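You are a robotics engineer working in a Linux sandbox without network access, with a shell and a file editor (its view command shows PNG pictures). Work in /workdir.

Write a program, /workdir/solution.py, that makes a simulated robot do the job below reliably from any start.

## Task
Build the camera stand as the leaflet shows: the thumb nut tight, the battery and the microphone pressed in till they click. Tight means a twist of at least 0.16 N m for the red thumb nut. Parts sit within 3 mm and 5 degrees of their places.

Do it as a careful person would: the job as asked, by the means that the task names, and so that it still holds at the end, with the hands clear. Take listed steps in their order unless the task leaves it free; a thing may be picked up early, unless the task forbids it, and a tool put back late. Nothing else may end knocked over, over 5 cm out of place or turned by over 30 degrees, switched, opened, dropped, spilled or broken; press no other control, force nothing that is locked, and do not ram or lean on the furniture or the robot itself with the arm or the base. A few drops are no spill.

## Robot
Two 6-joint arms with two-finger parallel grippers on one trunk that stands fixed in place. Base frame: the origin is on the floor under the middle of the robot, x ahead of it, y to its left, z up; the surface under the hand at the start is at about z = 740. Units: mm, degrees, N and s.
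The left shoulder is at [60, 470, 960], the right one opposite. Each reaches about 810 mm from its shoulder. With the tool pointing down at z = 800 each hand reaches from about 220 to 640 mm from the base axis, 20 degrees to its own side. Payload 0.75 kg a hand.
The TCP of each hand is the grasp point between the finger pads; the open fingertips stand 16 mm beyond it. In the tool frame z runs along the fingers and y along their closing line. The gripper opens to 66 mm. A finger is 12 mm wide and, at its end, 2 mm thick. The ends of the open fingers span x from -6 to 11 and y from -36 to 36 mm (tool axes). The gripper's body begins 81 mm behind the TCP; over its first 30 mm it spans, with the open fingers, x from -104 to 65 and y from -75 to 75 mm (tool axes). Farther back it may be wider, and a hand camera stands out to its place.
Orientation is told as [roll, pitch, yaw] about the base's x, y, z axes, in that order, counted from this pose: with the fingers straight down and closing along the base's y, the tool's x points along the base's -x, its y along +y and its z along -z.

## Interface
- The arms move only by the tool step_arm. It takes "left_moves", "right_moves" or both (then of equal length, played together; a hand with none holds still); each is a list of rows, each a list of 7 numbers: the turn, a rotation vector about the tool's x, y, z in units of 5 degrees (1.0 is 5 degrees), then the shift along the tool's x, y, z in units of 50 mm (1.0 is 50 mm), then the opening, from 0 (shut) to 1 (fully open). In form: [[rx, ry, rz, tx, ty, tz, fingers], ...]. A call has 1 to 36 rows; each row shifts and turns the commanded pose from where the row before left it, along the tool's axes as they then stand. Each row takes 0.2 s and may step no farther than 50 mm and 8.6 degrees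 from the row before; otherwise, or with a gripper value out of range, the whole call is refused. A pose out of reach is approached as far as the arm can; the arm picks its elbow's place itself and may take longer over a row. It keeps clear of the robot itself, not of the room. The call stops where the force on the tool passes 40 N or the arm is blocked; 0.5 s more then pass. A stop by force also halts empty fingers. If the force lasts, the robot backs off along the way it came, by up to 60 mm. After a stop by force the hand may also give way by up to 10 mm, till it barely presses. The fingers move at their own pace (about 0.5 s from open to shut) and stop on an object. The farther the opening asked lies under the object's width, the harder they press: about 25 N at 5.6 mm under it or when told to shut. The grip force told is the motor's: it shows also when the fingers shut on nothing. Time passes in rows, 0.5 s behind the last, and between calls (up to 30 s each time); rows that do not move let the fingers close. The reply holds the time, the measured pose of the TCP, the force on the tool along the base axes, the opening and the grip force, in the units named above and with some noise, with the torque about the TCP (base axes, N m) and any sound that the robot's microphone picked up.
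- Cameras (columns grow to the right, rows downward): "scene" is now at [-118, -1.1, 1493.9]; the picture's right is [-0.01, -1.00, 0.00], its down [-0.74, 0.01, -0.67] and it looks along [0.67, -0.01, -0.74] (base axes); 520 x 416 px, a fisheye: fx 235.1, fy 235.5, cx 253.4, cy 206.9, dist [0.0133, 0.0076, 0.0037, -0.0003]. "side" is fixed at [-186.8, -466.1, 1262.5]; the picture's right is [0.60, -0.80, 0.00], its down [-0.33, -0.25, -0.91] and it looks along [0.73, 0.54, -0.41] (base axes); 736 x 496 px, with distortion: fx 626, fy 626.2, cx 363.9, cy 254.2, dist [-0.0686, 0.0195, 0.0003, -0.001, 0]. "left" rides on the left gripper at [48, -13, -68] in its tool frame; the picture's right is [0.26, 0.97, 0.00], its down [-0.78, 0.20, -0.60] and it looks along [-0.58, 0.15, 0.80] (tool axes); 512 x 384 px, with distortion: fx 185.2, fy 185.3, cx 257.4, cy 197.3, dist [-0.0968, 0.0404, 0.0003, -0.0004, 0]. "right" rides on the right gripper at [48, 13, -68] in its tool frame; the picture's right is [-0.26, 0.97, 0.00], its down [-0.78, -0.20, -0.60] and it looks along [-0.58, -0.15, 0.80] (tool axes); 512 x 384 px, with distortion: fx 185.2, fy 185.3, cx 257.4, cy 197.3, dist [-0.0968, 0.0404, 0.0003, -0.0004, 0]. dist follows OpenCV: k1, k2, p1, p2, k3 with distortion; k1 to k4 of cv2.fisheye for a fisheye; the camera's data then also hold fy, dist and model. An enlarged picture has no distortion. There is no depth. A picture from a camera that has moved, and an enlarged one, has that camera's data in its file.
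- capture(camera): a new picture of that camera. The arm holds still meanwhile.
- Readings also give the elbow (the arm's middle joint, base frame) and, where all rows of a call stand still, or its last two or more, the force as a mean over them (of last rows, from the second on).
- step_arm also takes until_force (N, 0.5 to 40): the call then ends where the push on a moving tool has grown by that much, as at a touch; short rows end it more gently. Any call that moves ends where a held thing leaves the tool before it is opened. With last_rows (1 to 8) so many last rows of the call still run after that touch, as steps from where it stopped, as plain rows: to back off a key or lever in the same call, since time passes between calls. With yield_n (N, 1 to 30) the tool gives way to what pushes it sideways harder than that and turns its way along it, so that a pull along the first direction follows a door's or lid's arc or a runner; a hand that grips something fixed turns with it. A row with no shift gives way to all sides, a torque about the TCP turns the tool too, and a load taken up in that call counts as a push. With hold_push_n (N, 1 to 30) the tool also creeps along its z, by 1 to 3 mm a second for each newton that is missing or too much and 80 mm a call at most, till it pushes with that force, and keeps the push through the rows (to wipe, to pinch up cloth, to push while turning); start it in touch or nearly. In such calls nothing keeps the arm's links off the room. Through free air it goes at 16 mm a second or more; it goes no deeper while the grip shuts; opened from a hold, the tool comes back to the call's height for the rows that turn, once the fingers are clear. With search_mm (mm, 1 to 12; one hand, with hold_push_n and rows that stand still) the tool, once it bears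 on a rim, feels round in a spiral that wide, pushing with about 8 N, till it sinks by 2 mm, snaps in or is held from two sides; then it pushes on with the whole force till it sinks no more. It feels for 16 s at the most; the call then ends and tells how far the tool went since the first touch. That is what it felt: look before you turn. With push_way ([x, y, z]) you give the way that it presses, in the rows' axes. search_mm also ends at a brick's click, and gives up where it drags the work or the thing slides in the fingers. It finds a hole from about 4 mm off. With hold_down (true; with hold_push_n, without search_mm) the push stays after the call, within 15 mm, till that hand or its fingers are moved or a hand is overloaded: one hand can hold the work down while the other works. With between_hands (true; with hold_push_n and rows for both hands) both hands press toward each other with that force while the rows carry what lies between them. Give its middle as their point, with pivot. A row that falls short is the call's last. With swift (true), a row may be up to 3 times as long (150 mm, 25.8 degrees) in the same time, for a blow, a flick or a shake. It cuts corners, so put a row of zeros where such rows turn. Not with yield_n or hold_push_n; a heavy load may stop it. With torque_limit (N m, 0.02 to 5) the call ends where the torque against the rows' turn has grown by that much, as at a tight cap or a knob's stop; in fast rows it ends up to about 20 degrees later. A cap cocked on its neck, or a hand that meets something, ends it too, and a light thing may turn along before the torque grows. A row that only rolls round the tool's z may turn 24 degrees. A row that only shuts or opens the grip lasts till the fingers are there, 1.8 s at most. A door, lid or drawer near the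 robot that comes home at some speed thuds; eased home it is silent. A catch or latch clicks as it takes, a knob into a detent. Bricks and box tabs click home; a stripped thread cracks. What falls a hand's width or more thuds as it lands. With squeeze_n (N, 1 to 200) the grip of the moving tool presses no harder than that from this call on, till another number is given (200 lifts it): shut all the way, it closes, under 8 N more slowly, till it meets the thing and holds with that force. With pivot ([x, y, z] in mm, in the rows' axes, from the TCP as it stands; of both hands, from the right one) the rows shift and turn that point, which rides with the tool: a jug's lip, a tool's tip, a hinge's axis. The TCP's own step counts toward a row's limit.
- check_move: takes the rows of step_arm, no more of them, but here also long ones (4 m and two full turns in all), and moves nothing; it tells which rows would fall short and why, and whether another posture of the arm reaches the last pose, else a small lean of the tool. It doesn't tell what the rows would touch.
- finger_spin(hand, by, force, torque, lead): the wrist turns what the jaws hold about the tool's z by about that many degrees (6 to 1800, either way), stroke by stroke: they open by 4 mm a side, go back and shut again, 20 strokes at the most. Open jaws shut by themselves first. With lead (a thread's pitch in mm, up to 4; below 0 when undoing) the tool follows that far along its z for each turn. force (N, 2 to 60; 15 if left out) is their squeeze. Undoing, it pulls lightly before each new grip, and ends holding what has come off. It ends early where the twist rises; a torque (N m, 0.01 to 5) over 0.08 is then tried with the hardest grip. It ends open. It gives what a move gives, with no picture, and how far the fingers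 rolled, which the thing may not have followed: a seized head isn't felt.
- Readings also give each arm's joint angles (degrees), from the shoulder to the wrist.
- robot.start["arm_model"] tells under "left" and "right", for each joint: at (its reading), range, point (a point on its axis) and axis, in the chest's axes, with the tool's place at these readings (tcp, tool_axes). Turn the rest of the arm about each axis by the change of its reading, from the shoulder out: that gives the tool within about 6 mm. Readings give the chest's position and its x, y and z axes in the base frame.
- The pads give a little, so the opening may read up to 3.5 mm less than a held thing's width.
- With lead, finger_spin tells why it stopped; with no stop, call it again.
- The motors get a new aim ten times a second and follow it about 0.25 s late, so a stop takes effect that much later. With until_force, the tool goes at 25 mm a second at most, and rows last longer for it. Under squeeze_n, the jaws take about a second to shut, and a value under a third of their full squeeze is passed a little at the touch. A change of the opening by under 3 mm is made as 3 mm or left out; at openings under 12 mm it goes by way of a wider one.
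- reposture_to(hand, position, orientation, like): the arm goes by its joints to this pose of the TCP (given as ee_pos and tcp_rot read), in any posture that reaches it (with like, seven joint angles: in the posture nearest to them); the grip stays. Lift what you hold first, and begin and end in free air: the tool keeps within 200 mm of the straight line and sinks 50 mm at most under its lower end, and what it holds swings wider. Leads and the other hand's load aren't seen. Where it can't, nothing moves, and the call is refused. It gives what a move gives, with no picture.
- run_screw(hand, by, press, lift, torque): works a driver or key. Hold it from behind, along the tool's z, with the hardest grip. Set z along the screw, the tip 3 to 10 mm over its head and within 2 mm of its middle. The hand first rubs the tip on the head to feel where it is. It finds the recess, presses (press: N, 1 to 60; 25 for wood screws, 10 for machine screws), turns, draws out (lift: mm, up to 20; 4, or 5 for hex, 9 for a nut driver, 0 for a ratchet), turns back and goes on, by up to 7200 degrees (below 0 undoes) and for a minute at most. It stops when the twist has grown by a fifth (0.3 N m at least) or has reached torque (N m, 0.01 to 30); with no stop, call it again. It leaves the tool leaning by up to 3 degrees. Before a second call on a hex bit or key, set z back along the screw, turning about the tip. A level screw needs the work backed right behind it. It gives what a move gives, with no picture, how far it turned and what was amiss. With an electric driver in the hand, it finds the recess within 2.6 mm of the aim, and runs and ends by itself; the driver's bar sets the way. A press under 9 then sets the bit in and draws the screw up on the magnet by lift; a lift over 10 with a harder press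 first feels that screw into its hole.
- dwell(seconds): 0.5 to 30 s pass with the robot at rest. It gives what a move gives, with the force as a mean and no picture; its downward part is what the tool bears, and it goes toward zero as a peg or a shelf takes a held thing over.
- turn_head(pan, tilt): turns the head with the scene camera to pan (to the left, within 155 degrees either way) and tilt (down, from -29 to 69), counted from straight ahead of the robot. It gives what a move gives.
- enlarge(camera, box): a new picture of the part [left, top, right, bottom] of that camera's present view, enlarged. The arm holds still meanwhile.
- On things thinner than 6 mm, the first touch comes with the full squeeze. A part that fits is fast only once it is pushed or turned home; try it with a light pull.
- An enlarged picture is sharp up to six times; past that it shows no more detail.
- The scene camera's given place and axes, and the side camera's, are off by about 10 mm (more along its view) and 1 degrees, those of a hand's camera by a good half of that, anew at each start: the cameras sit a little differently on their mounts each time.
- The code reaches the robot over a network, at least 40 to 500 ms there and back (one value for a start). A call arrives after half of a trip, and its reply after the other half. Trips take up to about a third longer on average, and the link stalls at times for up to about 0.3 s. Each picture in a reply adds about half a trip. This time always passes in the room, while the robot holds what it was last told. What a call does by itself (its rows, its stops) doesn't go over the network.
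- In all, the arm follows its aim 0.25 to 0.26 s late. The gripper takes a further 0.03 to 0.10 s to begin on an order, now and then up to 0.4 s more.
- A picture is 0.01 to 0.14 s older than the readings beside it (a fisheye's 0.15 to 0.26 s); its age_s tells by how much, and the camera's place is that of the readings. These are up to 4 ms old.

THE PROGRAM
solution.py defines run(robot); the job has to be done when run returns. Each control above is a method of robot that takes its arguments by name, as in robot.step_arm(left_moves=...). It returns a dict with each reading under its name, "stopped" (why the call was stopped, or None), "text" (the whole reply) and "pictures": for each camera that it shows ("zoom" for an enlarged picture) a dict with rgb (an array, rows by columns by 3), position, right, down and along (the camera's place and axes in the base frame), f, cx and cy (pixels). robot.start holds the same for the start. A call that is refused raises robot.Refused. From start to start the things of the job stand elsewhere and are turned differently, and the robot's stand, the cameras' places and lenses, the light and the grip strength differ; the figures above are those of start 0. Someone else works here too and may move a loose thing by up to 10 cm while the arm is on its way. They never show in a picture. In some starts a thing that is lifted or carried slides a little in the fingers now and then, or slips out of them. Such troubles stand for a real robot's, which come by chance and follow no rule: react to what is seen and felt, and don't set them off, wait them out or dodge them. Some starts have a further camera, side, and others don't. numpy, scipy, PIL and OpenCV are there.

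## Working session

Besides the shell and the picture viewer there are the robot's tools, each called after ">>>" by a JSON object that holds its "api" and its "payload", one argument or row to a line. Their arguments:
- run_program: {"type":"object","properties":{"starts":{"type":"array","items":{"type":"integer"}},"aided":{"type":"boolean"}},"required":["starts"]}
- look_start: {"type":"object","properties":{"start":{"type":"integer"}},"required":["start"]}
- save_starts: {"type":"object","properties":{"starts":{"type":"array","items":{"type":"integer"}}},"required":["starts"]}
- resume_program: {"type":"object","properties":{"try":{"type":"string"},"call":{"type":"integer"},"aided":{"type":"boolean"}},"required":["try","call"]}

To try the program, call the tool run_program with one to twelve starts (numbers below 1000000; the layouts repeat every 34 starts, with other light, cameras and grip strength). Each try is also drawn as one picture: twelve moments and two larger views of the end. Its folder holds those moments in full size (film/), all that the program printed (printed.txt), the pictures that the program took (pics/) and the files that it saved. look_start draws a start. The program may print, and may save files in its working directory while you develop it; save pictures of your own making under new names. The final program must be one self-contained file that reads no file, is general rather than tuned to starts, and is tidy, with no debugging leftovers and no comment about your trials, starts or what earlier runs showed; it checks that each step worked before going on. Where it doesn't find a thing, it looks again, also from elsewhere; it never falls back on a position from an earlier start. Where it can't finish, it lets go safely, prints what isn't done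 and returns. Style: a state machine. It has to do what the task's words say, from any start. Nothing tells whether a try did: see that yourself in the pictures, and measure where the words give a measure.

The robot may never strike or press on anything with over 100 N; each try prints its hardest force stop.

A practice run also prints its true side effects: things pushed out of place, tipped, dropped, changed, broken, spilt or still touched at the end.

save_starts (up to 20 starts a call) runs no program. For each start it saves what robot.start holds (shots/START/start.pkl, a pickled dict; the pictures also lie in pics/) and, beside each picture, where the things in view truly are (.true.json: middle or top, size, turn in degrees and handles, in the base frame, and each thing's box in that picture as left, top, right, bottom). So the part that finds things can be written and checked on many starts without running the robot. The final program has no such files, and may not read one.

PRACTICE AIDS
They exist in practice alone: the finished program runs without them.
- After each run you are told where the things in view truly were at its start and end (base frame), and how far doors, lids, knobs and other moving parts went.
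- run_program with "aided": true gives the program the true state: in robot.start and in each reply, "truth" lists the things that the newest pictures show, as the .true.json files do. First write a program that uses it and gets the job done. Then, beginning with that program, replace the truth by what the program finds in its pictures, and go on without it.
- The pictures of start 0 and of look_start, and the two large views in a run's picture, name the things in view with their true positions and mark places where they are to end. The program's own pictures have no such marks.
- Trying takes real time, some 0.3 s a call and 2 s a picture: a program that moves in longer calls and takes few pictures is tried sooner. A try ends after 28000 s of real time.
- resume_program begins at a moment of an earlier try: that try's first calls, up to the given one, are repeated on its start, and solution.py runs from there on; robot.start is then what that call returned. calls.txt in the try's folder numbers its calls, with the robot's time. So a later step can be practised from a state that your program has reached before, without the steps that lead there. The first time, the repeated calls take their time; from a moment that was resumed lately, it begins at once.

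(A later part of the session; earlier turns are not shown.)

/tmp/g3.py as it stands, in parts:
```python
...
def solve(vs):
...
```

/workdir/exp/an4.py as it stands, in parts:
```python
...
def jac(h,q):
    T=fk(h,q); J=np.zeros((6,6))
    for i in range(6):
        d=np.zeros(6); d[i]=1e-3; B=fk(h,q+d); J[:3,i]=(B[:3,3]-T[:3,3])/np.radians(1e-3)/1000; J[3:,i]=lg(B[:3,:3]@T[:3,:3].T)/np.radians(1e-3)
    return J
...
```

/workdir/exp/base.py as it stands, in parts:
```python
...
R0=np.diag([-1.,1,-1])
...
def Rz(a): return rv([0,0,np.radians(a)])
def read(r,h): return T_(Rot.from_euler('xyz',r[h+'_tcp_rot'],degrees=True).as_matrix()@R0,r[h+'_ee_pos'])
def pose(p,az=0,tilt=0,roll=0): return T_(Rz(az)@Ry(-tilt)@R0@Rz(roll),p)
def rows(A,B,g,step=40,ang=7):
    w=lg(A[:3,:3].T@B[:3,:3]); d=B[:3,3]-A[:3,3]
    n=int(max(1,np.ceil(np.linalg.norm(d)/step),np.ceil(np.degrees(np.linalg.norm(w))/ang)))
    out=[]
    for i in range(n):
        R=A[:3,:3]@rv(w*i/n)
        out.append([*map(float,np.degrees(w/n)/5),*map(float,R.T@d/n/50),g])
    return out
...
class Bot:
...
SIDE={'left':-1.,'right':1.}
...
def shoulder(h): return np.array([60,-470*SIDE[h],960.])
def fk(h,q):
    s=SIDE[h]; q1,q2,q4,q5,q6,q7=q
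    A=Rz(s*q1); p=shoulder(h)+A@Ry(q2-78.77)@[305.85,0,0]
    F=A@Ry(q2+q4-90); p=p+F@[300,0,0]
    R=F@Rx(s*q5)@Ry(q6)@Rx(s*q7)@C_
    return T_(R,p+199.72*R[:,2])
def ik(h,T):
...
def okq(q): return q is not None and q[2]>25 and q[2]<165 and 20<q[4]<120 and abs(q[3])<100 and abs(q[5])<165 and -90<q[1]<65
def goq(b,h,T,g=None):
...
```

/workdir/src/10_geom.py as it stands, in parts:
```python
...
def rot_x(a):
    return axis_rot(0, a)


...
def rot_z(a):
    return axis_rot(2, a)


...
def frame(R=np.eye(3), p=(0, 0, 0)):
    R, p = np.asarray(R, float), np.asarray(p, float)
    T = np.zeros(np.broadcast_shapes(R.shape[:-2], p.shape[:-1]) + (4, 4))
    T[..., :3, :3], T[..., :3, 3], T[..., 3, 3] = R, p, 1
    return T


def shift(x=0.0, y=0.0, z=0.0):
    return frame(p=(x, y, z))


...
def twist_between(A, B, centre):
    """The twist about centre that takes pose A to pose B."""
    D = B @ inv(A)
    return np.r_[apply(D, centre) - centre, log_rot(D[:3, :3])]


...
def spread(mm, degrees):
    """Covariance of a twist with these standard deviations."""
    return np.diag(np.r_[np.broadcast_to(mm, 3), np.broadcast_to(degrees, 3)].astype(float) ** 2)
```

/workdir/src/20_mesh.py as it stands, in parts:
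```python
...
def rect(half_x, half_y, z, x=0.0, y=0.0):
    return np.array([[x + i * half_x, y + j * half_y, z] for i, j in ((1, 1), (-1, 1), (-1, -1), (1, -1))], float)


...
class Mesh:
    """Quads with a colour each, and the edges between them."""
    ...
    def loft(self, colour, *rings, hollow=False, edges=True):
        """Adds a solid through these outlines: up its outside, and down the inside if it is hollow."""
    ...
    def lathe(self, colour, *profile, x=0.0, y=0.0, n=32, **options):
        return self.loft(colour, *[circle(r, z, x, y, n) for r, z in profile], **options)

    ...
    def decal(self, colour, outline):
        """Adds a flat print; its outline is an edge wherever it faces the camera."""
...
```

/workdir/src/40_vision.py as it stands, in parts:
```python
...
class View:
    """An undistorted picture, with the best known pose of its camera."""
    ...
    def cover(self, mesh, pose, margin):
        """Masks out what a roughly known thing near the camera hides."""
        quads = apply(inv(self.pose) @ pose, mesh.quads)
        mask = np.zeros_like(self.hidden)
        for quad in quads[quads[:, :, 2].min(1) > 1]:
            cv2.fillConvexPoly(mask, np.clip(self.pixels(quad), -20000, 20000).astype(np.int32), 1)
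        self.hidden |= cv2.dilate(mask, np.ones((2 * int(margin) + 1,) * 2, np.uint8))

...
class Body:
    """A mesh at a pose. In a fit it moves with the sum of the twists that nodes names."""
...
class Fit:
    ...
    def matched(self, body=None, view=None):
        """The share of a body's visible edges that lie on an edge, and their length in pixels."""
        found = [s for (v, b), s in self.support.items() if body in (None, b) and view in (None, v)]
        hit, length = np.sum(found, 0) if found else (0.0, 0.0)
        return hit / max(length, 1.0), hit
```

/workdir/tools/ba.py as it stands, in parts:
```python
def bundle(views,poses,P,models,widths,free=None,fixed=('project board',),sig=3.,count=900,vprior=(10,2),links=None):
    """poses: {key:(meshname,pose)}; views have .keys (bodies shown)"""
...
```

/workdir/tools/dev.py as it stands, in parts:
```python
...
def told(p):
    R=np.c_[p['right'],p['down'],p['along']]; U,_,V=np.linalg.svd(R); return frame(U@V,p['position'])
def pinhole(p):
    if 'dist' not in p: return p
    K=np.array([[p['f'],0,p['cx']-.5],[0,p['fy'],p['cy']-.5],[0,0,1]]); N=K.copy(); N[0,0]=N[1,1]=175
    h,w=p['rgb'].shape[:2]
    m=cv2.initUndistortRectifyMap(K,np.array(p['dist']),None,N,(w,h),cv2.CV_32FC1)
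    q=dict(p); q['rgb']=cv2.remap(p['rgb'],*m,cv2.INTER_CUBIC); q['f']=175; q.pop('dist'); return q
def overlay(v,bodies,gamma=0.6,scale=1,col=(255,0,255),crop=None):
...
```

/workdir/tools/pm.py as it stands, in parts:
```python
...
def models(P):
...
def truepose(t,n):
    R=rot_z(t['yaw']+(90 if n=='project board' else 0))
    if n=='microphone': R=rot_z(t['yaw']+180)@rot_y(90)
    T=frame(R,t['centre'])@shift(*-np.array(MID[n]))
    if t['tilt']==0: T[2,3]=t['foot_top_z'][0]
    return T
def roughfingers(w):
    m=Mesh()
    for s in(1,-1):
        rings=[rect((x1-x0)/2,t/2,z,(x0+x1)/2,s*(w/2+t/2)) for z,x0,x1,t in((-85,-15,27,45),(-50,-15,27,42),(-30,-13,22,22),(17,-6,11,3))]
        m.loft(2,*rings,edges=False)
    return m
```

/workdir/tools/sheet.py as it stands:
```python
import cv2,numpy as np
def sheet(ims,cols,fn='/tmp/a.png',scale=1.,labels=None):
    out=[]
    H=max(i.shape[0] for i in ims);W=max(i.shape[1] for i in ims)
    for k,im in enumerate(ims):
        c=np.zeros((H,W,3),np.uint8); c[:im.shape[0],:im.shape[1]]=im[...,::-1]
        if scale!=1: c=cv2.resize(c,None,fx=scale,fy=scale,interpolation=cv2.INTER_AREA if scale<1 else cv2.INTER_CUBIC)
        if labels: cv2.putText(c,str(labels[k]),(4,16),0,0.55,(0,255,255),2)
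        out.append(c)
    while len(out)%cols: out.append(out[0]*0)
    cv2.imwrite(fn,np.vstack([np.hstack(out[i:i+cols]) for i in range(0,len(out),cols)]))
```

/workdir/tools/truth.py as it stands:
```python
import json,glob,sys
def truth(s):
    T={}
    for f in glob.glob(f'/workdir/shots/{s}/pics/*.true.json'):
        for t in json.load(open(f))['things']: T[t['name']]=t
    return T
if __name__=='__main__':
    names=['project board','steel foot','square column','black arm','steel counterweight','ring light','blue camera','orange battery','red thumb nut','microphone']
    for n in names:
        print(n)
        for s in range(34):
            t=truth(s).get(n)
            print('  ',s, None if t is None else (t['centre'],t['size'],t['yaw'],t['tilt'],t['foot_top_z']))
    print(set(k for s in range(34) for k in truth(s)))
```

```bash
cd /workdir && cat > exp/an5b.py <<'EOF'
exec(open('exp/an4.py').read().split('for s in')[0])
exec(open('tools/dev.py').read()); exec(open('tools/pm.py').read())
P=pickle.load(open('exp/ba1.pkl','rb'))[0]; M=models(P)
D=[d for d in pickle.load(open('runs/008_start0/log.pkl','rb')) if 'pic' in d]; h='left'
TR=truth(0); board=Body(M['project board'],shift(523,10,740)); arm=Body(M['black arm'],truepose(TR['black arm'],'black arm'),fitted=False)
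corr=np.eye(4); out=[]
for k,d in enumerate(D):
    T=read(d['r'],h); C=told(d['pic'])
    v=View(d['pic'],corr@C,('cam',)); v.cover(roughfingers(66),corr@T,6)
    f=Fit([v],[board,arm],{'cam':spread(10,3) if k==0 else spread(3,1)},C[:3,3],count=900).solve(); f.solve(False)
    if k==0: corr=v.pose@inv(C); sheet([overlay(v,[board])],1); mount=inv(T)@C
    Tt=inv(corr)@v.pose@inv(mount)
    print(d['tag'],'%.2f'%f.matched()[0],'pic-vs-read',twist_between(T@mount,C,C[:3,3]),'true-read',twist_between(T,Tt,T[:3,3]),'dq',ik(h,Tt)-ik(h,T))
EOF
python3 exp/an5b.py
```

```text
ramp 0.67 pic-vs-read [-0. -0.  0.  0.  0.  0.] true-read [ 0. -0. -0.  0.  0. -0.] dq [ 0.  0. -0. -0. -0.  0.]
ramp 0.69 pic-vs-read [-0.02 -0.21 -0.43  0.06 -0.04 -0.03] true-read [ 0.86  0.38 -0.78  0.06 -0.04 -0.17] dq [-0.1   0.14 -0.1   0.07 -0.03 -0.33]
ramp 0.70 pic-vs-read [-0.04 -0.35  0.   -0.06 -0.08  0.05] true-read [ 1.18  0.64 -0.76 -0.02 -0.03 -0.05] dq [-0.15  0.13 -0.06  0.1  -0.1  -0.26]
ramp 0.69 pic-vs-read [-0.56 -0.65 -0.25  0.07 -0.03 -0.03] true-read [ 0.98  0.45 -0.67  0.19  0.17  0.03] dq [-0.11  0.25 -0.4   0.01  0.4  -0.08]
ramp 0.70 pic-vs-read [ 0.16 -0.03  0.14  0.08 -0.09  0.01] true-read [ 1.84  0.99 -0.11  0.24  0.19  0.11] dq [-0.2   0.26 -0.55 -0.02  0.59 -0.08]
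ramp 0.69 pic-vs-read [ 0.42 -0.16  0.34 -0.11 -0.13 -0.01] true-read [2.23 0.42 0.15 0.01 0.09 0.07] dq [-0.22  0.26 -0.53  0.15  0.36 -0.23]
ramp 0.69 pic-vs-read [ 0.3  -0.53  0.18  0.04 -0.09 -0.  ] true-read [ 2.01  0.39 -0.28  0.05  0.01 -0.02] dq [-0.18  0.26 -0.43  0.07  0.21 -0.25]
ramp 0.66 pic-vs-read [ 0.15 -0.23 -0.01 -0.04 -0.08  0.01] true-read [ 1.6   0.28 -0.23 -0.1  -0.04 -0.1 ] dq [-0.18  0.15 -0.21  0.23 -0.04 -0.41]
ramp 0.66 pic-vs-read [ 0.36 -0.66  0.   -0.08 -0.13 -0.02] true-read [ 1.43 -0.29 -0.19 -0.27 -0.2  -0.2 ] dq [-0.14  0.09 -0.03  0.29 -0.39 -0.51]
ramp 0.66 pic-vs-read [ 0.4  -0.51  0.48  0.01 -0.12 -0.03] true-read [ 0.8  -0.61  0.89 -0.1  -0.07  0.  ] dq [-0.02  0.05 -0.24  0.06  0.07 -0.05]
ramp 0.66 pic-vs-read [ 0.43  0.04  0.72 -0.12 -0.14  0.01] true-read [ 0.61 -0.68  1.71 -0.12 -0.07  0.13] dq [ 0.02 -0.04 -0.24 -0.03  0.15  0.18]
ramp 0.67 pic-vs-read [ 0.14 -0.34  0.23 -0.07 -0.09 -0.03] true-read [-0.04 -1.41  1.56 -0.08 -0.06  0.15] dq [ 0.14 -0.01 -0.29 -0.16  0.2   0.39]
ramp 0.72 pic-vs-read [ 0.07 -0.17  0.46 -0.   -0.03 -0.03] true-read [-0.1  -1.25  1.63 -0.01 -0.02  0.15] dq [ 0.14 -0.   -0.33 -0.2   0.33  0.4 ]
ramp 0.71 pic-vs-read [-0.14 -0.33  0.02  0.05 -0.08  0.03] true-read [-0.44 -1.08  1.1   0.03 -0.09  0.22] dq [ 0.19 -0.03 -0.16 -0.4   0.16  0.63]
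ramp 0.70 pic-vs-read [-0.01 -0.43  0.03 -0.07 -0.04  0.09] true-read [-0.28 -1.14  0.88 -0.05 -0.03  0.24] dq [ 0.15  0.01 -0.18 -0.24  0.13  0.54]
ramp 0.69 pic-vs-read [ 0.03 -0.26 -0.25 -0.02 -0.08  0.02] true-read [-0.1  -0.77  0.51  0.02 -0.03  0.12] dq [ 0.11  0.04 -0.17 -0.19  0.13  0.34]
dither 0.64 pic-vs-read [-0.18  0.01  0.13  0.04 -0.12  0.03] true-read [ 1.12  0.24 -0.11 -0.06 -0.08 -0.08] dq [-0.11  0.08 -0.11  0.1  -0.08 -0.26]
dither 0.70 pic-vs-read [-0.44  0.35  0.15  0.25  0.14  0.22] true-read [ 0.26  1.1  -1.09  0.31  0.17  0.14] dq [-0.05  0.15 -0.15 -0.18  0.34  0.17]
dither 0.64 pic-vs-read [ 0.04 -0.42 -0.09  0.   -0.1   0.07] true-read [ 0.49 -0.65  0.92  0.02 -0.03  0.23] dq [ 0.07  0.06 -0.3  -0.24  0.23  0.44]
dither 0.68 pic-vs-read [-0.04 -0.46  0.21 -0.08 -0.08  0.02] true-read [ 0.29 -0.66  1.49 -0.07  0.07  0.15] dq [ 0.02 -0.01 -0.3   0.04  0.32  0.16]
dither 0.71 pic-vs-read [ 0.43 -0.54 -0.07 -0.   -0.03  0.02] true-read [ 1.79  0.44 -0.67  0.15  0.1   0.01] dq [-0.17  0.32 -0.5   0.07  0.36 -0.22]
dither 0.71 pic-vs-read [-0.22 -0.19  0.14  0.08 -0.01  0.03] true-read [-0.28 -0.24  0.08  0.09  0.06  0.05] dq [ 0.06  0.04 -0.11 -0.11  0.18  0.17]
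dither 0.64 pic-vs-read [ 0.27 -0.18  0.08 -0.03 -0.07 -0.03] true-read [ 0.77 -0.69  1.49 -0.13 -0.03  0.01] dq [-0.02  0.   -0.3   0.13  0.18 -0.08]
dither 0.68 pic-vs-read [ 0.32 -0.16  0.23 -0.03 -0.03  0.01] true-read [ 0.93  0.33 -0.44 -0.04 -0.03 -0.1 ] dq [-0.12  0.1  -0.07  0.14 -0.08 -0.31]
```

View /tmp/a.png

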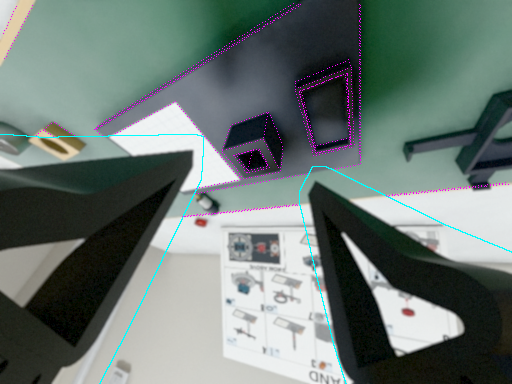

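```bash
cd /workdir && cat > exp/e6.py <<'EOF'
def run(robot):
    b=Bot(robot); rng=np.random.default_rng(2); D=[]
    def mv(h,qs,tag,hold=0,g=1.):
        rr=[];A=b.cmd[h]
        for q in qs:
            B=fk(h,q); rr+=rows(A,B,g,48,8); A=B
        b.r=r=robot.step_arm(**{h+'_moves':rr+[[0,0,0,0,0,0,g]]*hold}); b.cmd[h]=A
        D.append(dict(h=h,q=qs[-1],r={k:v for k,v in r.items() if k not in('pictures','truth')},tag=tag)); return r
    for h,s in(('left',1),('right',-1)):
        P=pose([330,330*s,1020],-25*s,10)
        e=Rot.from_matrix(P[:3,:3]@R0).as_euler('xyz',degrees=True)
        b.r=robot.reposture_to(hand=h,position=list(map(float,P[:3,3])),orientation=list(map(float,e))); b.cmd[h]=P
        n=0
        while n<9:
            d=300+45*n; az=rng.uniform(-50,-25)*s
            P=pose(shoulder(h)+Rz(az)@[d,0,rng.uniform(-40,40)],az+rng.uniform(-50,50),rng.uniform(0,50),rng.choice([0,0,150,-150,80]))
            q=ik(h,P)
            if not okq(q) or q[2]<32: continue
            n+=1; goq(b,h,P); sg=rng.choice([-1,1],6)
            for k in(1,-1,1):
                q0=ik(h,b.cmd[h]); qq=q+k*sg*np.array([1,2.2,2,2,2,2])
                mv(h,[q0+(qq-q0)*t for t in(.2,.45,.7,.85,.95,1)],k*sg,hold=1)
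        goq(b,h,pose([300,480*s,1030]))
    pickle.dump(D,open('log.pkl','wb'))
EOF
cat exp/base.py exp/e6.py > solution.py
python3 - <<'EOF'
import sys; sys.path.insert(0,'/workdir/tools')
from truth import truth
for s in range(34):
    t=truth(s); b=t['project board']['centre']
    f=lambda n: '%4d,%4d,%4d%s'%(t[n]['centre'][0],t[n]['centre'][1],t[n]['yaw'],'*' if t[n]['tilt']>2 else ' ') if n in t else '      -        '
    print('%2d'%s,'B %d,%4d'%(b[0],b[1]),'|',' '.join(k+f(n) for k,n in zip('bAnwrcm',['orange battery','black arm','red thumb nut','steel counterweight','ring light','blue camera','microphone'])))
print(set(k for s in range(34) for k in truth(s)))
EOF
```

```text
 0 B 523,  10 | b 427, 361, -17  A 521, 245,   0  n 703,-186,  23  w 411,-259, -30  r 562,-237, -85  c 339,  10, 144  m 612, -89, 179*
 1 B 523, 110 | b 522, 555,-157  A 521, 345,   0  n 345,-257, -40  w 356,-323,   2  r 632,-235, -24  c 652, 162, -68  m 419,-187,-177*
 2 B 473,  10 | b 355, 366,-134  A 471, 245,   0  n 471,-188,-112  w 462,-397,  53* r 643,-328,  -8* c 294, -56,-104* m 627, -73,  51*
 3 B 473, 110 | b 350, 459,-116  A 471, 345,   0  n 352,-204, -89  w 527,-310,  17  r 535,-115, -90  c 269,-106,  82* m 657,-209,  74*
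 4 B 473,  10 | b 631, 459,-149  A 471, 245,   0  n 649,-290, 131  w 572,-428,-169  r 456,-269,  83  c 288, -76,  65  m 617, -43,  64*
 5 B 473, 160 | b 288, 340, -72  A 471, 395,   0  n 296, -48,-169  w 554,-248, -76* r 639,-138,  86* c 601, 187,-170  m 385, -49, 108*
 6 B 523, -40 | b 530, 313,  77  A 521, 195,   0  n 357, -81, 101  w 408,-445, 135* r 585,-265, -90  c 377,-295,  58  m 418,-378, -24*
 7 B 523,  10 | b 711, 322, 171  A 423, 315, -94  n 348,-339,  38  w 378,-277,  13  r 591,-197, -84  c 343,  44,-180  m 628,-364,  -5*
 8 B 473, 110 | b 360, 481,  69  A 471, 345,   0  n 504,-362, -24  w 313,-136, -45* r 535,-115, -90  c 348, 105,-134  m 368,-250,-108*
 9 B 523, 110 | b 349, 193,  21* A 521, 345,   0  n 399,  17, -63  w 526,-302, 105* r 585,-115, -90  c 548,-230,  12  m 720,-267, 145*
10 B 473,  60 | b 356, 158, 113  A 471, 295,   0  n 366,  71,-162  w 291,-281, 129  r 535,-165, -90  c 359,-259, -85  m 346,-193, 118*
11 B 473, 110 | b 466, 524,-168* A 401, 361,-173  n 695,-192,  23  w 499,-262, 148  r 535,-115, -90  c 330,-339,  10* m 341, -22,  71*
12 B 473, 110 | b 663, 393, -83  A 414, 359,   7  n 512,-324, 178  w 400,-279, -27  r 535,-115, -90  c 300,-201, 167  m 725,-213,  14*
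13 B 473,  60 | b 463, 434,-136  A 387, 316, 178  n 353,-140,  86  w 512,-412,-118  r 498,-177,  74  c 346,  47,  29  m 671,-341, 164*
14 B 523,  10 | b 399, 365, -62  A 521, 245,   0  n 476,-384,  95  w 450,-321,-131  r 612,-212,-113  c 351,-129, -31  m 678,-410,-107*
15 B 523,  60 | b 337, 216, 177  A 521, 295,   0  n 343,   9, 125  w 590,-375, -45  r 531,-236,  51  c 696,-329,  49  m 332,-235, 128*
16 B 523,  60 | b 368, 137,-136* A 521, 295,   0  n 375,-120, 158  w 474,-202, -54  r 624,-192,-114  c 356,  28,-179  m 385,-275, -74*
17 B 523,  60 | b 529, 444, -52  A 521, 295,   0  n 560,-396,-173  w 378, -64, 125  r 592,-173,  96  c 482,-362,  47  m 654,-288, 171*
18 B 523,  10 | b 405, 144, 140  A 476, 259, 180  n 350,-239,  10  w 724,-323,  86  r 575,-224,-166  c 346, -77, 170  m 539,-424, -95*
19 B 473, -40 | b 665, 316,  -9  A 471, 195,   0  n 288,-125, -69  w 289,-317, 180  r 535,-265, -90  c 589, -89, 121  m 299,-249,  -1*
20 B 523, 160 | b 658, 561, 130* A 414, 524, 128  n 571,-287, -97  w 499, -20,  98  r 632, -70, -81  c 398,  40,  -4  m 365,-121, 132*
21 B 473, -40 | b 605, 313,   3  A 356, 259,-107  n 282,-213,-170  w 400,-314, 155  r 567,-280, -95  c 600, -90,  22  m 580,-158,  77*
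22 B 473,  60 | b 291, 213, -13* A 386, 450,-119  n 305,  41, -25  w 569,-349,  39* r 524,-156,   2  c 294,-234, -76  m 432,-305, -70*
23 B 523,  60 | b 723, 392, -45  A 440, 520, -89* n 495,-366,   5  w 563,-415,  23  r 703,-286,   9* c 392,-247,  17  m 639,  15, -64*
24 B 473, -40 | b 315,  50, 138* A 418, 286, -90  n 428,-335, 162  w 338,-226,  83  r 542,-296, 101  c 272, -87, -60* m 492,-469,  12*
25 B 473, 110 | b 339, 214,-160  A 368, 460, -95  n 369,-184,-147  w 454,-338, 106  r 535,-115, -90  c 294, 100, -66  m 597,-258,-173*
26 B 473, 160 | b 607, 523, -90  A 424, 522, -89  n 602,-219, 180  w 289, -32,-173  r 535, -65, -90  c 495,-196,-173  m 487,-277, -71*
27 B 473, 110 | b 586, 571,-104  A 347, 477,  90  n 502,-267, -44  w 293, -72, -12  r 535,-115, -90  c 300, 116, 117  m 350,-132,-134*
28 B 473, 160 | b 432, 548,-117  A 471, 395,   0  n 341,-205,-122  w 532,-232, 107  r 543, -83,  25  c 292, 219, 173  m 304,-156,   3*
29 B 473,  60 | b 617, 426,  64  A 471, 295,   0  n 308,-119,  -6  w 397,-343,   8* r 562,-148,  -5  c 535,-372, -66  m 292,-305, 119*
30 B 473, 110 | b 606, 224, -45  A 348, 438,-100  n 402,-167,  11  w 311,-113,-107* r 535,-115, -90  c 497,-230,-179  m 643,-214,  -9*
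31 B 423,  10 | b 577, 360,  64* A 421, 245,   0  n 369,-331, -45  w 314,-442, -31  r 485,-215, -90  c 598,-357, 117  m 309,-196, -62*
32 B 473,  60 | b 294, 412,-178* A 471, 295,   0  n 292,-167,  63  w 626,-336, 174* r 535,-165, -90  c 365,-307, -14  m 418,-193,  59*
33 B 573, 110 | b 439, 496, 110  A 571, 345,   0  n 397,-174, 178  w 425, -22, -50  r 683,-112,  -7  c 600,-235, -73  m 517,-291, 138*
{'orange battery', 'ring light', 'project board', 'microphone', 'blue camera', 'red thumb nut', 'steel counterweight', 'black arm', 'leaflet', 'square column', 'steel foot'}
```

>>> {"api": "run_program", "payload": {
  "starts": [1,7],
  "aided": true
}}

```text
start 1: the program ran to its end; ended at 320 s after 106 calls; force stops 0; side effects: none; picture: runs/009_start1/film.png
truly, at the start (base frame, mm): square column middle [598.0, 472.0, 836.0], turned -90.0 degrees; black arm middle [521.0, 345.0, 767.0], turned 0.0 degrees; steel counterweight middle [356.0, -323.0, 752.0], turned 2.0 degrees; ring light middle [632.0, -235.0, 758.0], turned -24.0 degrees; blue camera middle [652.0, 162.0, 770.0], turned -68.0 degrees; orange battery middle [522.0, 555.0, 753.0], turned -157.0 degrees; red thumb nut middle [345.0, -257.0, 747.0], turned -40.0 degrees; microphone middle [419.0, -187.0, 761.0], turned -177.0 degrees; steel foot middle [518.0, 113.0, 771.0], turned -90.0 degrees; project board middle [523.0, 110.0, 759.0], turned -90.0 degrees
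truly, at the end (base frame, mm): square column middle [598.0, 472.0, 836.0], turned -90.0 degrees; black arm middle [521.0, 345.0, 767.0], turned 0.0 degrees; steel counterweight middle [356.0, -323.0, 752.0], turned 2.0 degrees; ring light middle [632.0, -235.0, 758.0], turned -24.0 degrees; blue camera middle [652.0, 162.0, 770.0], turned -68.0 degrees; orange battery middle [522.0, 555.0, 753.0], turned -157.0 degrees; red thumb nut middle [345.0, -257.0, 747.0], turned -40.0 degrees; microphone middle [419.0, -187.0, 761.0], turned -177.0 degrees

start 7: the program ran to its end; ended at 296 s after 106 calls; force stops 0; side effects: none; picture: runs/009_start7/film.png
truly, at the start (base frame, mm): square column middle [598.0, 372.0, 836.0], turned -90.0 degrees; black arm middle [423.0, 315.0, 767.0], turned -94.0 degrees; steel counterweight middle [378.0, -277.0, 761.0], turned 13.0 degrees; ring light middle [591.0, -197.0, 758.0], turned -84.0 degrees; blue camera middle [343.0, 44.0, 761.0], turned -180.0 degrees; orange battery middle [711.0, 322.0, 753.0], turned 171.0 degrees; red thumb nut middle [348.0, -339.0, 747.0], turned 38.0 degrees; microphone middle [628.0, -364.0, 761.0], turned -5.0 degrees; steel foot middle [518.0, 13.0, 771.0], turned -90.0 degrees; project board middle [523.0, 10.0, 759.0], turned -90.0 degrees
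truly, at the end (base frame, mm): square column middle [598.0, 372.0, 836.0], turned -90.0 degrees; black arm middle [423.0, 315.0, 767.0], turned -94.0 degrees; steel counterweight middle [378.0, -277.0, 761.0], turned 13.0 degrees; ring light middle [591.0, -197.0, 758.0], turned -84.0 degrees; blue camera middle [343.0, 44.0, 761.0], turned -180.0 degrees; orange battery middle [711.0, 322.0, 753.0], turned 171.0 degrees; red thumb nut middle [348.0, -339.0, 747.0], turned 38.0 degrees; microphone middle [628.0, -364.0, 761.0], turned -5.0 degrees
```

```bash
cd /workdir && cat > exp/an6.py <<'EOF'
exec(open('exp/an4.py').read().split('for s in')[0])
for s in(1,7):
  for h in('left','right'):
    D=[d for d in pickle.load(open(f'runs/009_start{s}/log.pkl','rb')) if d['h']==h]
    D=[d for i,d in enumerate(D) if i%3]
    E=np.array([d['q']-ik(h,read(d['r'],h)) for d in D]); S=np.array([d['tag'] for d in D])
    L=[]
    for d in D:
        J=jac(h,d['q']); z=fk(h,d['q'])[:3,2]; L.append(J[2]+np.cross(J[3:].T,-0.13*z)[:,2])
    L=np.array(L); print(s,h)
    for j in range(6):
        A=np.c_[np.ones(len(D)),S[:,j],L[:,j],S[:,j]*np.abs(L[:,j])] if j in(1,2,3,4) else np.c_[np.ones(len(D)),S[:,j]]
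        x=np.linalg.lstsq(A,E[:,j],rcond=None)[0]; print('  j',j,x,'res %.2f'%np.std(E[:,j]-A@x),'L',L[:,j].min().round(2),L[:,j].max().round(2))
    if h=='left':
        for j in(1,2):
            o=np.argsort(L[:,j]); print('   ',[(round(L[i,j],2),round(E[i,j],2)) for i in o if S[i,j]>0].__repr__().replace('np.float64','')); print('   ',[(round(L[i,j],2),round(E[i,j],2)) for i in o if S[i,j]<0].__repr__().replace('np.float64',''))
EOF
python3 exp/an6.py
```

```text
1 left
  j 0 [0.13 0.14] res 0.12 L -0.0 0.0
  j 1 [0.77 0.19 4.03 1.07] res 0.09 L -0.59 -0.29
  j 2 [-2.19  0.19 -5.65  0.41] res 0.28 L -0.33 -0.27
  j 3 [0.01 0.03 7.24 0.32] res 0.26 L -0.03 0.04
  j 4 [-0.09  0.22 -6.39 -2.03] res 0.22 L -0.03 -0.0
  j 5 [0.1  0.19] res 0.29 L -0.0 0.0
    [((-0.59), (-0.78)), ((-0.56), (-0.77)), ((-0.52), (-0.41)), ((-0.49), (-0.56)), ((-0.4), (-0.19)), ((-0.4), (-0.17)), ((-0.35), (-0.01)), ((-0.34), (-0.19)), ((-0.29), (0.12))]
    [((-0.59), (-2.62)), ((-0.56), (-2.18)), ((-0.49), (-1.87)), ((-0.46), (-1.6)), ((-0.4), (-1.52)), ((-0.4), (-1.49)), ((-0.34), (-1.1)), ((-0.31), (-1.0)), ((-0.29), (-0.99))]
    [((-0.32), (0.64)), ((-0.31), (-0.47)), ((-0.31), (0.14)), ((-0.31), (-0.52)), ((-0.31), (-0.32)), ((-0.3), (-0.32)), ((-0.29), (-0.15)), ((-0.28), (-0.39)), ((-0.27), (-0.22))]
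    [((-0.33), (-0.26)), ((-0.33), (-0.92)), ((-0.32), (-0.73)), ((-0.32), (-0.81)), ((-0.32), (-1.04)), ((-0.31), (-0.51)), ((-0.3), (-0.88)), ((-0.3), (-0.65)), ((-0.29), (-0.89))]
1 right
  j 0 [0.09 0.17] res 0.10 L -0.0 0.0
  j 1 [0.27 0.22 2.88 1.25] res 0.13 L -0.6 -0.27
  j 2 [0.13 0.23 2.1  0.56] res 0.22 L -0.34 -0.25
  j 3 [ 0.03  0.24  3.69 -1.5 ] res 0.17 L -0.01 0.04
  j 4 [-0.11  0.29 -1.31 -4.5 ] res 0.13 L -0.05 0.02
  j 5 [0.1  0.04] res 0.27 L -0.0 0.0
7 left
  j 0 [0.14 0.12] res 0.09 L -0.0 0.0
  j 1 [ 0.68 -0.13  3.92  2.07] res 0.05 L -0.59 -0.29
  j 2 [-1.83  2.85 -4.42 -7.94] res 0.18 L -0.33 -0.27
  j 3 [ 0.    0.15  4.72 -1.92] res 0.19 L -0.03 0.04
  j 4 [ 0.01  0.15 -0.47  2.15] res 0.17 L -0.03 -0.0
  j 5 [0.06 0.22] res 0.20 L -0.0 0.0
    [((-0.59), (-0.54)), ((-0.56), (-0.47)), ((-0.52), (-0.42)), ((-0.49), (-0.37)), ((-0.4), (-0.17)), ((-0.4), (-0.24)), ((-0.35), (-0.12)), ((-0.34), (-0.03)), ((-0.29), (0.0))]
    [((-0.59), (-2.81)), ((-0.56), (-2.52)), ((-0.49), (-2.02)), ((-0.46), (-2.02)), ((-0.4), (-1.53)), ((-0.4), (-1.58)), ((-0.34), (-1.18)), ((-0.31), (-1.13)), ((-0.29), (-0.95))]
    [((-0.32), (-0.19)), ((-0.31), (-0.16)), ((-0.31), (-0.0)), ((-0.31), (-0.02)), ((-0.31), (-0.06)), ((-0.3), (-0.03)), ((-0.29), (0.07)), ((-0.28), (0.06)), ((-0.27), (0.0))]
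    [((-0.33), (-0.19)), ((-0.33), (-0.96)), ((-0.32), (-0.36)), ((-0.32), (-1.13)), ((-0.32), (-0.84)), ((-0.31), (-0.87)), ((-0.3), (-0.92)), ((-0.3), (-0.91)), ((-0.29), (-1.06))]
7 right
  j 0 [0.08 0.17] res 0.11 L -0.0 0.0
  j 1 [ 0.15 -0.23  2.64  2.39] res 0.13 L -0.6 -0.27
  j 2 [-0.71 -1.48 -0.8   6.4 ] res 0.30 L -0.34 -0.25
  j 3 [0.01 0.18 5.46 4.58] res 0.24 L -0.01 0.04
  j 4 [-0.09  0.28  0.49  1.56] res 0.24 L -0.05 0.02
  j 5 [0.11 0.11] res 0.34 L -0.0 0.0
```

```bash
cd /workdir && cat > exp/an6b.py <<'EOF'
exec(open('exp/an4.py').read().split('for s in')[0])
rowsA=[];rhs=[];jj=[];k=0
sets=[(s,h) for s in(1,7) for h in('left','right')]
for k,(s,h) in enumerate(sets):
    D=[d for d in pickle.load(open(f'runs/009_start{s}/log.pkl','rb')) if d['h']==h]
    D=[d for i,d in enumerate(D) if i%3]; c=np.array([330,-330*SIDE[h],1020])
    for d in D:
        e=d['q']-ik(h,read(d['r'],h)); J=jac(h,d['q']); T=fk(h,d['q']); z=T[:3,2]; L=J[2]+np.cross(J[3:].T,-0.13*z)[:,2]
        r=(T[:3,3]-c)/1000; X=np.eye(6); X[:3,3:]=-np.array([[0,-r[2],r[1]],[r[2],0,-r[0]],[-r[1],r[0],0]])
        G=np.degrees(np.linalg.solve(J,X)@np.diag([1e-3]*3+[np.radians(1)]*3))
        for j in range(6):
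            a=np.zeros(18+24); a[3*j:3*j+3]=d['tag'][j],L[j],d['tag'][j]*abs(L[j]); a[18+6*k:24+6*k]=-G[j]
            rowsA.append(a);rhs.append(e[j]);jj.append(j)
A=np.array(rowsA);y=np.array(rhs);jj=np.array(jj); w=1/np.array([.08,.1,.12,.2,.17,.25])[jj]
reg=np.r_[np.tile([1,.1,.3],6),np.tile([.1]*3+[1]*3,4)]
x=np.linalg.lstsq(np.r_[A*w[:,None],np.diag(reg)],np.r_[y*w,reg*0],rcond=None)[0]
print(x[:18].reshape(6,3)); print(x[18:].reshape(4,6)); print([np.std((y-A@x)[jj==j]).round(2) for j in range(6)])
EOF
python3 exp/an6b.py
```

```text
[[ 0.15  0.    0.  ]
 [ 0.02  2.97  1.67]
 [ 0.02  1.81  1.17]
 [ 0.16  7.21 -0.38]
 [ 0.23  0.52 -0.58]
 [ 0.14  0.    0.  ]]
[[ 0.83  1.04  1.97 -0.17 -0.36 -0.14]
 [ 0.31 -0.71  1.81  0.16 -0.34  0.01]
 [ 0.71  0.8   1.84 -0.22 -0.33 -0.  ]
 [-0.11 -0.38  2.02  0.25 -0.18 -0.11]]
[np.float64(0.11), np.float64(0.13), np.float64(0.23), np.float64(0.25), np.float64(0.19), np.float64(0.29)]
```

```bash
cd /workdir
python3 - <<'EOF'
import pickle,sys
for f in('runs/004_start0','runs/005_start0','runs/006_start3'):
    try: L=pickle.load(open('/workdir/'+f+'/log.pkl','rb'))
    except Exception as e: print(f,e); continue
    print(f,[(i,l['cam'][0],l['tag']) for i,l in enumerate(L)])
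EOF
ls runs/003_start0/pics | head -30
```

```text
runs/004_start0 [Errno 2] No such file or directory: '/workdir/runs/004_start0/log.pkl'
runs/005_start0 [(0, 'l', 'cal'), (1, 'l', 'cal'), (2, 'l', 'cal'), (3, 'l', 'cal'), (4, 'l', 'cal'), (5, 'l', 'cal'), (6, 'l', 'cal'), (7, 'l', 'cal'), (8, 'l', 'cal'), (9, 'l', 'cal'), (10, 'l', 'cal'), (11, 'l', 'cal'), (12, 'l', 'cal'), (13, 'l', 'cal'), (14, 'l', 'socket'), (15, 'l', 'socket'), (16, 'l', 'socket'), (17, 'l', 'socket'), (18, 'l', 'socket'), (19, 'l', 'socket'), (20, 'l', 'grid'), (21, 'l', 'grid'), (22, 'l', 'cradle'), (23, 'l', 'cradle'), (24, 'l', 'cradle'), (25, 'l', 'cradle'), (26, 'l', 'cradle'), (27, 'l', 'cradle'), (28, 'l', 'hub'), (29, 'l', 'hub'), (30, 'l', 'hub'), (31, 'l', 'hub'), (32, 'l', 'hub'), (33, 'l', 'hub'), (34, 'l', 'battery'), (35, 'l', 'battery'), (36, 'l', 'battery'), (37, 'l', 'battery'), (38, 'l', 'columntop'), (39, 'l', 'columntop'), (40, 'r', 'ring'), (41, 'r', 'ring'), (42, 'r', 'cw'), (43, 'r', 'cw'), (44, 'r', 'cw'), (45, 'r', 'cw'), (46, 'r', 'holder'), (47, 'r', 'holder'), (48, 'r', 'mic'), (49, 'r', 'mic'), (50, 'r', 'mic'), (51, 'r', 'mic'), (52, 'r', 'nut'), (53, 'r', 'nut'), (54, 'r', 'camera'), (55, 'r', 'camera'), (56, 'r', 'cal'), (57, 'r', 'cal'), (58, 'r', 'cal'), (59, 'r', 'cal'), (60, 'r', 'cal'), (61, 'r', 'cal'), (62, 'r', 'cal'), (63, 'r', 'cal'), (64, 'r', 'cal'), (65, 'r', 'cal'), (66, 'r', 'cal'), (67, 'r', 'cal'), (68, 'r', 'fing'), (69, 'r', 'fing'), (70, 'r', 'fing'), (71, 'r', 'fing')]
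runs/006_start3 [(0, 's', ''), (1, 's', 'sidecal'), (2, 's', 'scenecal'), (3, 'l', 'own'), (4, 's', 'grip'), (5, 's', 'grip'), (6, 'l', 'own'), (7, 's', 'grip'), (8, 's', 'grip'), (9, 'l', 'own'), (10, 's', 'grip'), (11, 's', 'grip'), (12, 'l', 'own'), (13, 's', 'grip'), (14, 's', 'grip'), (15, 'l', 'own'), (16, 's', 'grip'), (17, 's', 'grip'), (18, 'l', 'own'), (19, 's', 'grip'), (20, 's', 'grip'), (21, 'r', 'blue camera'), (22, 'r', 'blue camera'), (23, 'r', 'blue camera'), (24, 'r', 'blue camera'), (25, 'r', 'blue camera'), (26, 'r', 'blue camera'), (27, 'r', 'blue camera'), (28, 'r', 'blue camera'), (29, 'r', 'red thumb nut'), (30, 'r', 'red thumb nut'), (31, 'r', 'red thumb nut'), (32, 'r', 'red thumb nut'), (33, 'r', 'red thumb nut'), (34, 'r', 'red thumb nut'), (35, 'r', 'red thumb nut'), (36, 'r', 'red thumb nut'), (37, 'r', 'microphone'), (38, 'r', 'microphone'), (39, 'r', 'microphone'), (40, 'r', 'microphone'), (41, 'r', 'fing'), (42, 'r', 'fing'), (43, 'r', 'fing'), (44, 'r', 'fing')]
000_left.json
000_left.png
000_right.json
000_right.png
000_scene.json
000_scene.png
000_side.json
000_side.png
002_side.json
002_side.png
003_zoom.json
003_zoom.png
004_zoom.json
004_zoom.png
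005_zoom.json
005_zoom.png
006_zoom.json
006_zoom.png
007_zoom.json
007_zoom.png
008_zoom.json
008_zoom.png
010_zoom.json
010_zoom.png
011_zoom.json
011_zoom.png
012_zoom.json
012_zoom.png
013_scene.json
013_scene.png
```

```bash
cd /workdir && python3 - <<'EOF'
exec(open('tools/dev.py').read())
L=pickle.load(open('runs/005_start0/log.pkl','rb')); L2=pickle.load(open('runs/006_start3/log.pkl','rb'))
g=lambda im:(255*(im/255.)**0.7).astype(np.uint8)
sheet([g(L[i]['pic']['rgb']) for i in(35,37,15,17,55)]+[g(L2[i]['pic']['rgb']) for i in(22,24,26,28)],3,scale=0.9)
sheet([cv2.imread(f'runs/003_start0/pics/{n}_zoom.png')[...,::-1] for n in('003','004','005','006','007','008','010','011','012')],3,fn='/tmp/b.png',scale=.55)
EOF
```

```text
(no output)
```

View /tmp/a.png

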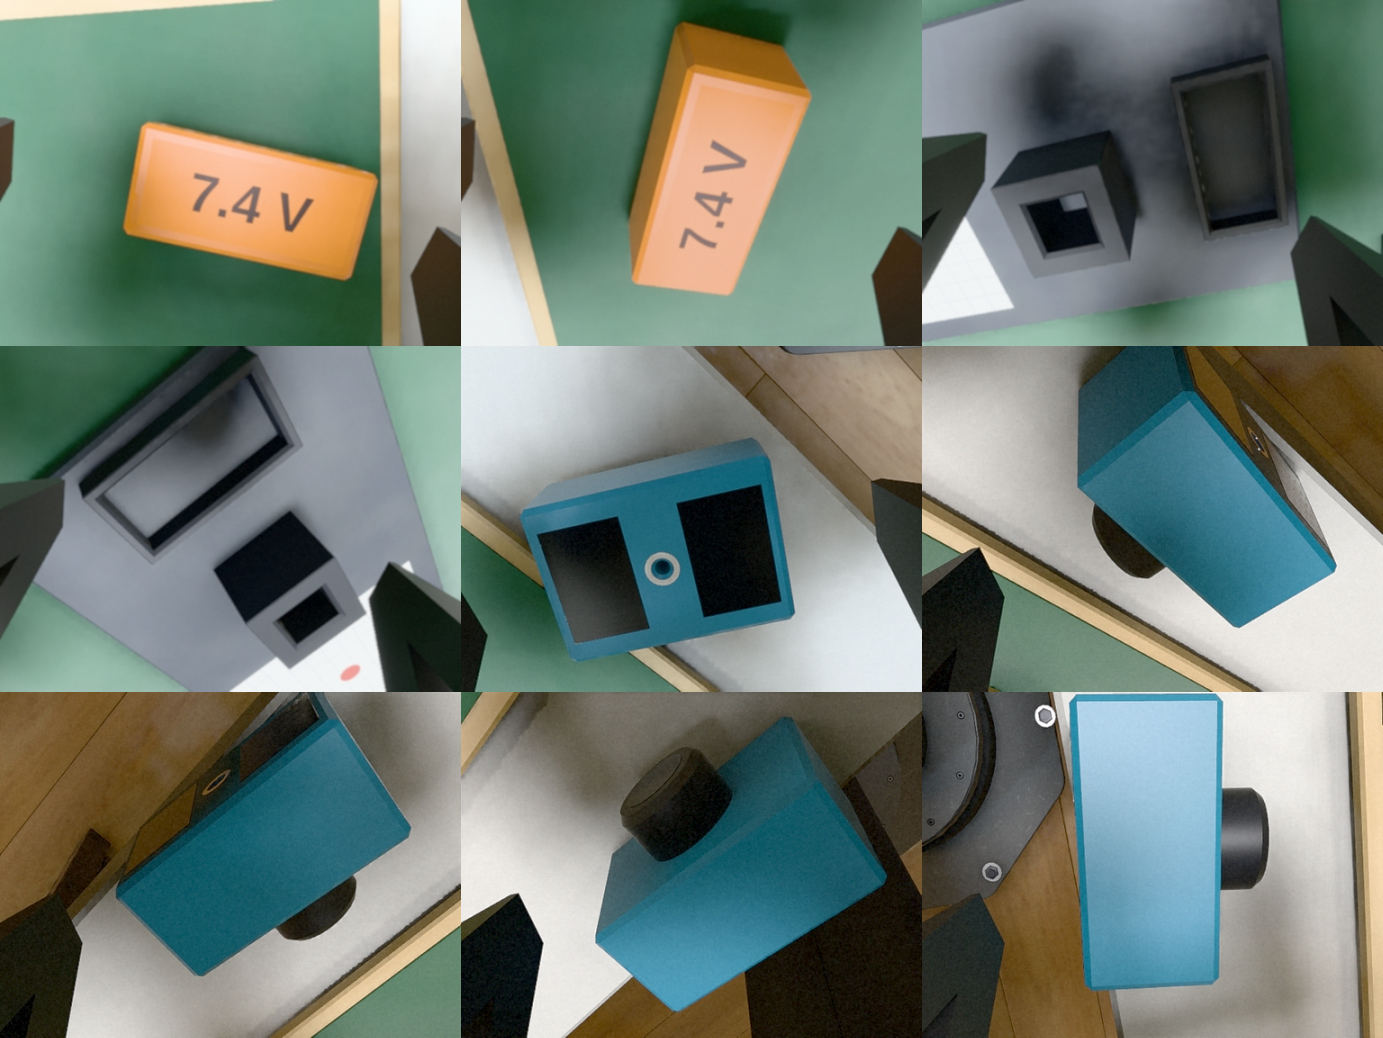

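View /tmp/b.png

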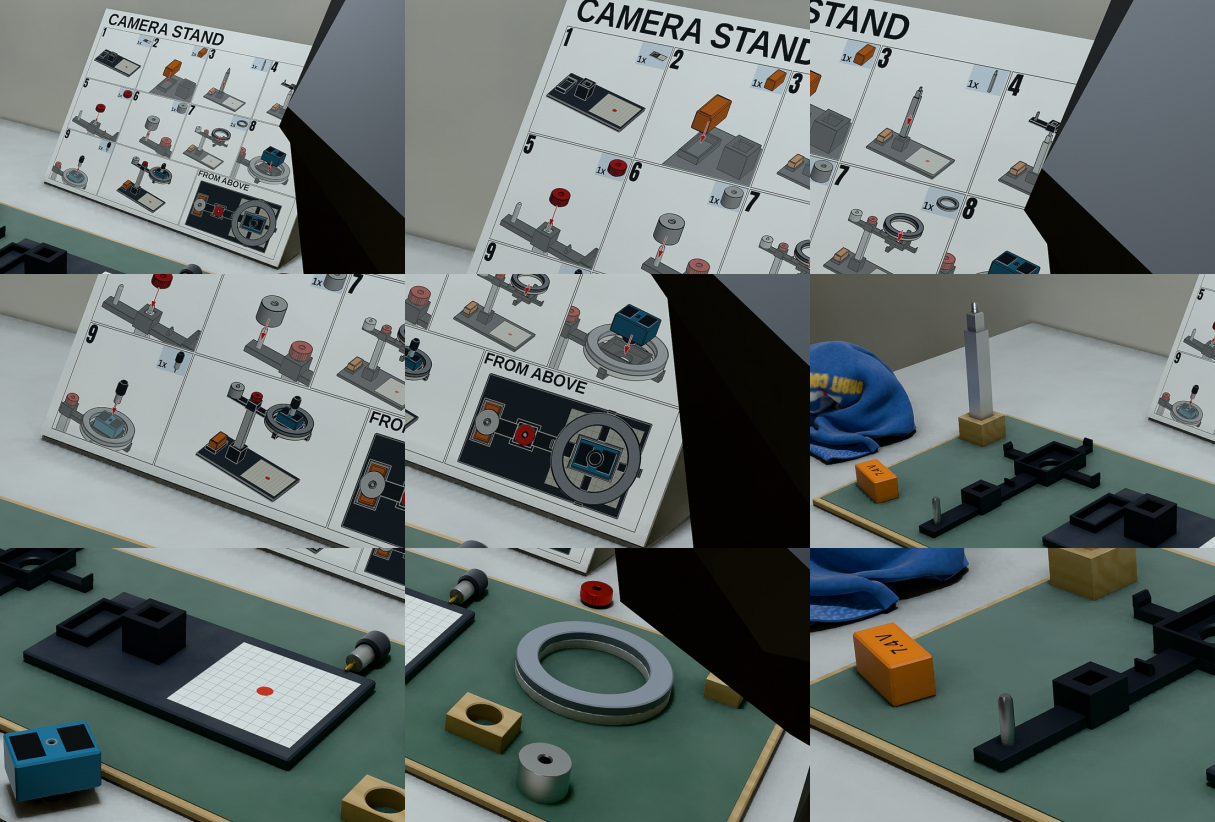

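```bash
cd /workdir && cat > exp/cam.py <<'EOF'
exec(open('tools/dev.py').read()); exec(open('tools/pm.py').read()); exec(open('tools/ba.py').read())
L=pickle.load(open('runs/006_start3/log.pkl','rb')); TR=truth(3); t=TR['blue camera']; print(t)
P=dict(k_l=12.5,k_lr=11.5,k_lc=1.5,k_c=1.5,k_x=30,k_y=21,k_top=43,k_px0=7.2,k_px1=27.2,k_py=14.7)
def models(P):
    class O: pass
    p=O(); p.__dict__.update(P); c=p.k_c
    def oct(a,b,c,z): return np.array([[a,b-c,z],[a-c,b,z],[-a+c,b,z],[-a,b-c,z],[-a,-b+c,z],[-a+c,-b,z],[a-c,-b,z],[a,-b+c,z]])
    m=Mesh().loft(5,oct(p.k_x-c,p.k_y-c,.01,p.k_l),oct(p.k_x,p.k_y,c,p.k_l+c),oct(p.k_x,p.k_y,c,p.k_top-c),oct(p.k_x-c,p.k_y-c,.01,p.k_top)).lathe(2,(p.k_lr-p.k_lc,0),(p.k_lr,p.k_lc),(p.k_lr,p.k_l))
    for s in(1,-1): m.decal(2,rect((p.k_px1-p.k_px0)/2,p.k_py,p.k_top+.1,s*(p.k_px0+p.k_px1)/2))
    return {'c':m}
M=models(P); views=[]
T0=frame(rot_z(t['yaw']),t['centre']); ims=[]
for i in range(21,29):
    p=pinhole(L[i]['pic']); best=None
    for sg in(90,-90):
        T=T0@rot_frame if 0 else T0@frame(rot_x(sg))@shift(0,0,-21.5)
        v=View(p,told(p),('cam',)); b=Body(M['c'],T)
        f=Fit([v],[b],{'cam':spread(9,4)},T0[:3,3]).solve()
        if best is None or f.score>best[0]: best=(f.score,sg,v,b,f.matched()[0])
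    print(i,best[0],best[1],best[4]); views.append(best)
sg=np.sign(sum(b[1] for b in views))*90; vs=[b[2] for b in views if b[1]==sg and b[4]>.45]; poses={'c':('c',T0@frame(rot_x(sg))@shift(0,0,-21.5))}
P=bundle(vs,poses,P,models,[3,3,2,2,1.5,1,1,1],free=[k for k in P if k not in('k_x','k_top')],fixed=('c',),vprior=(30,10))
sheet([overlay(v,[Body(models(P)['c'],poses['c'][1])]) for v in vs],4,scale=.8)
EOF
python3 exp/cam.py
```

```text
{'name': 'blue camera', 'centre': [269.0, -106.0, 761.0], 'size': [60.0, 42.0, 43.0], 'yaw': 82.0, 'tilt': 90, 'foot_top_z': [740.0, 782.0], 'box': [-58, -108, 105, 27]}
21 48.346841969611326 -90 0.7406962425884793
22 199.99895909682382 -90 0.8132278244528935
23 45.506491398155354 -90 0.7159007980071943
24 189.46078648139382 -90 0.7301809009649639
25 41.4262853765968 -90 0.6714006319394467
26 144.79450898348435 -90 0.6063545427015183
27 40.205084817510595 -90 0.8428442492640926
28 160.13247706206238 -90 0.6833064043356641
rms 0.7386794475012808
k_l=12.87, k_lr=11.85, k_lc=1.41, k_c=1.47, k_y=20.95, k_px0=7.10, k_px1=27.15, k_py=14.96(±0.2)
```

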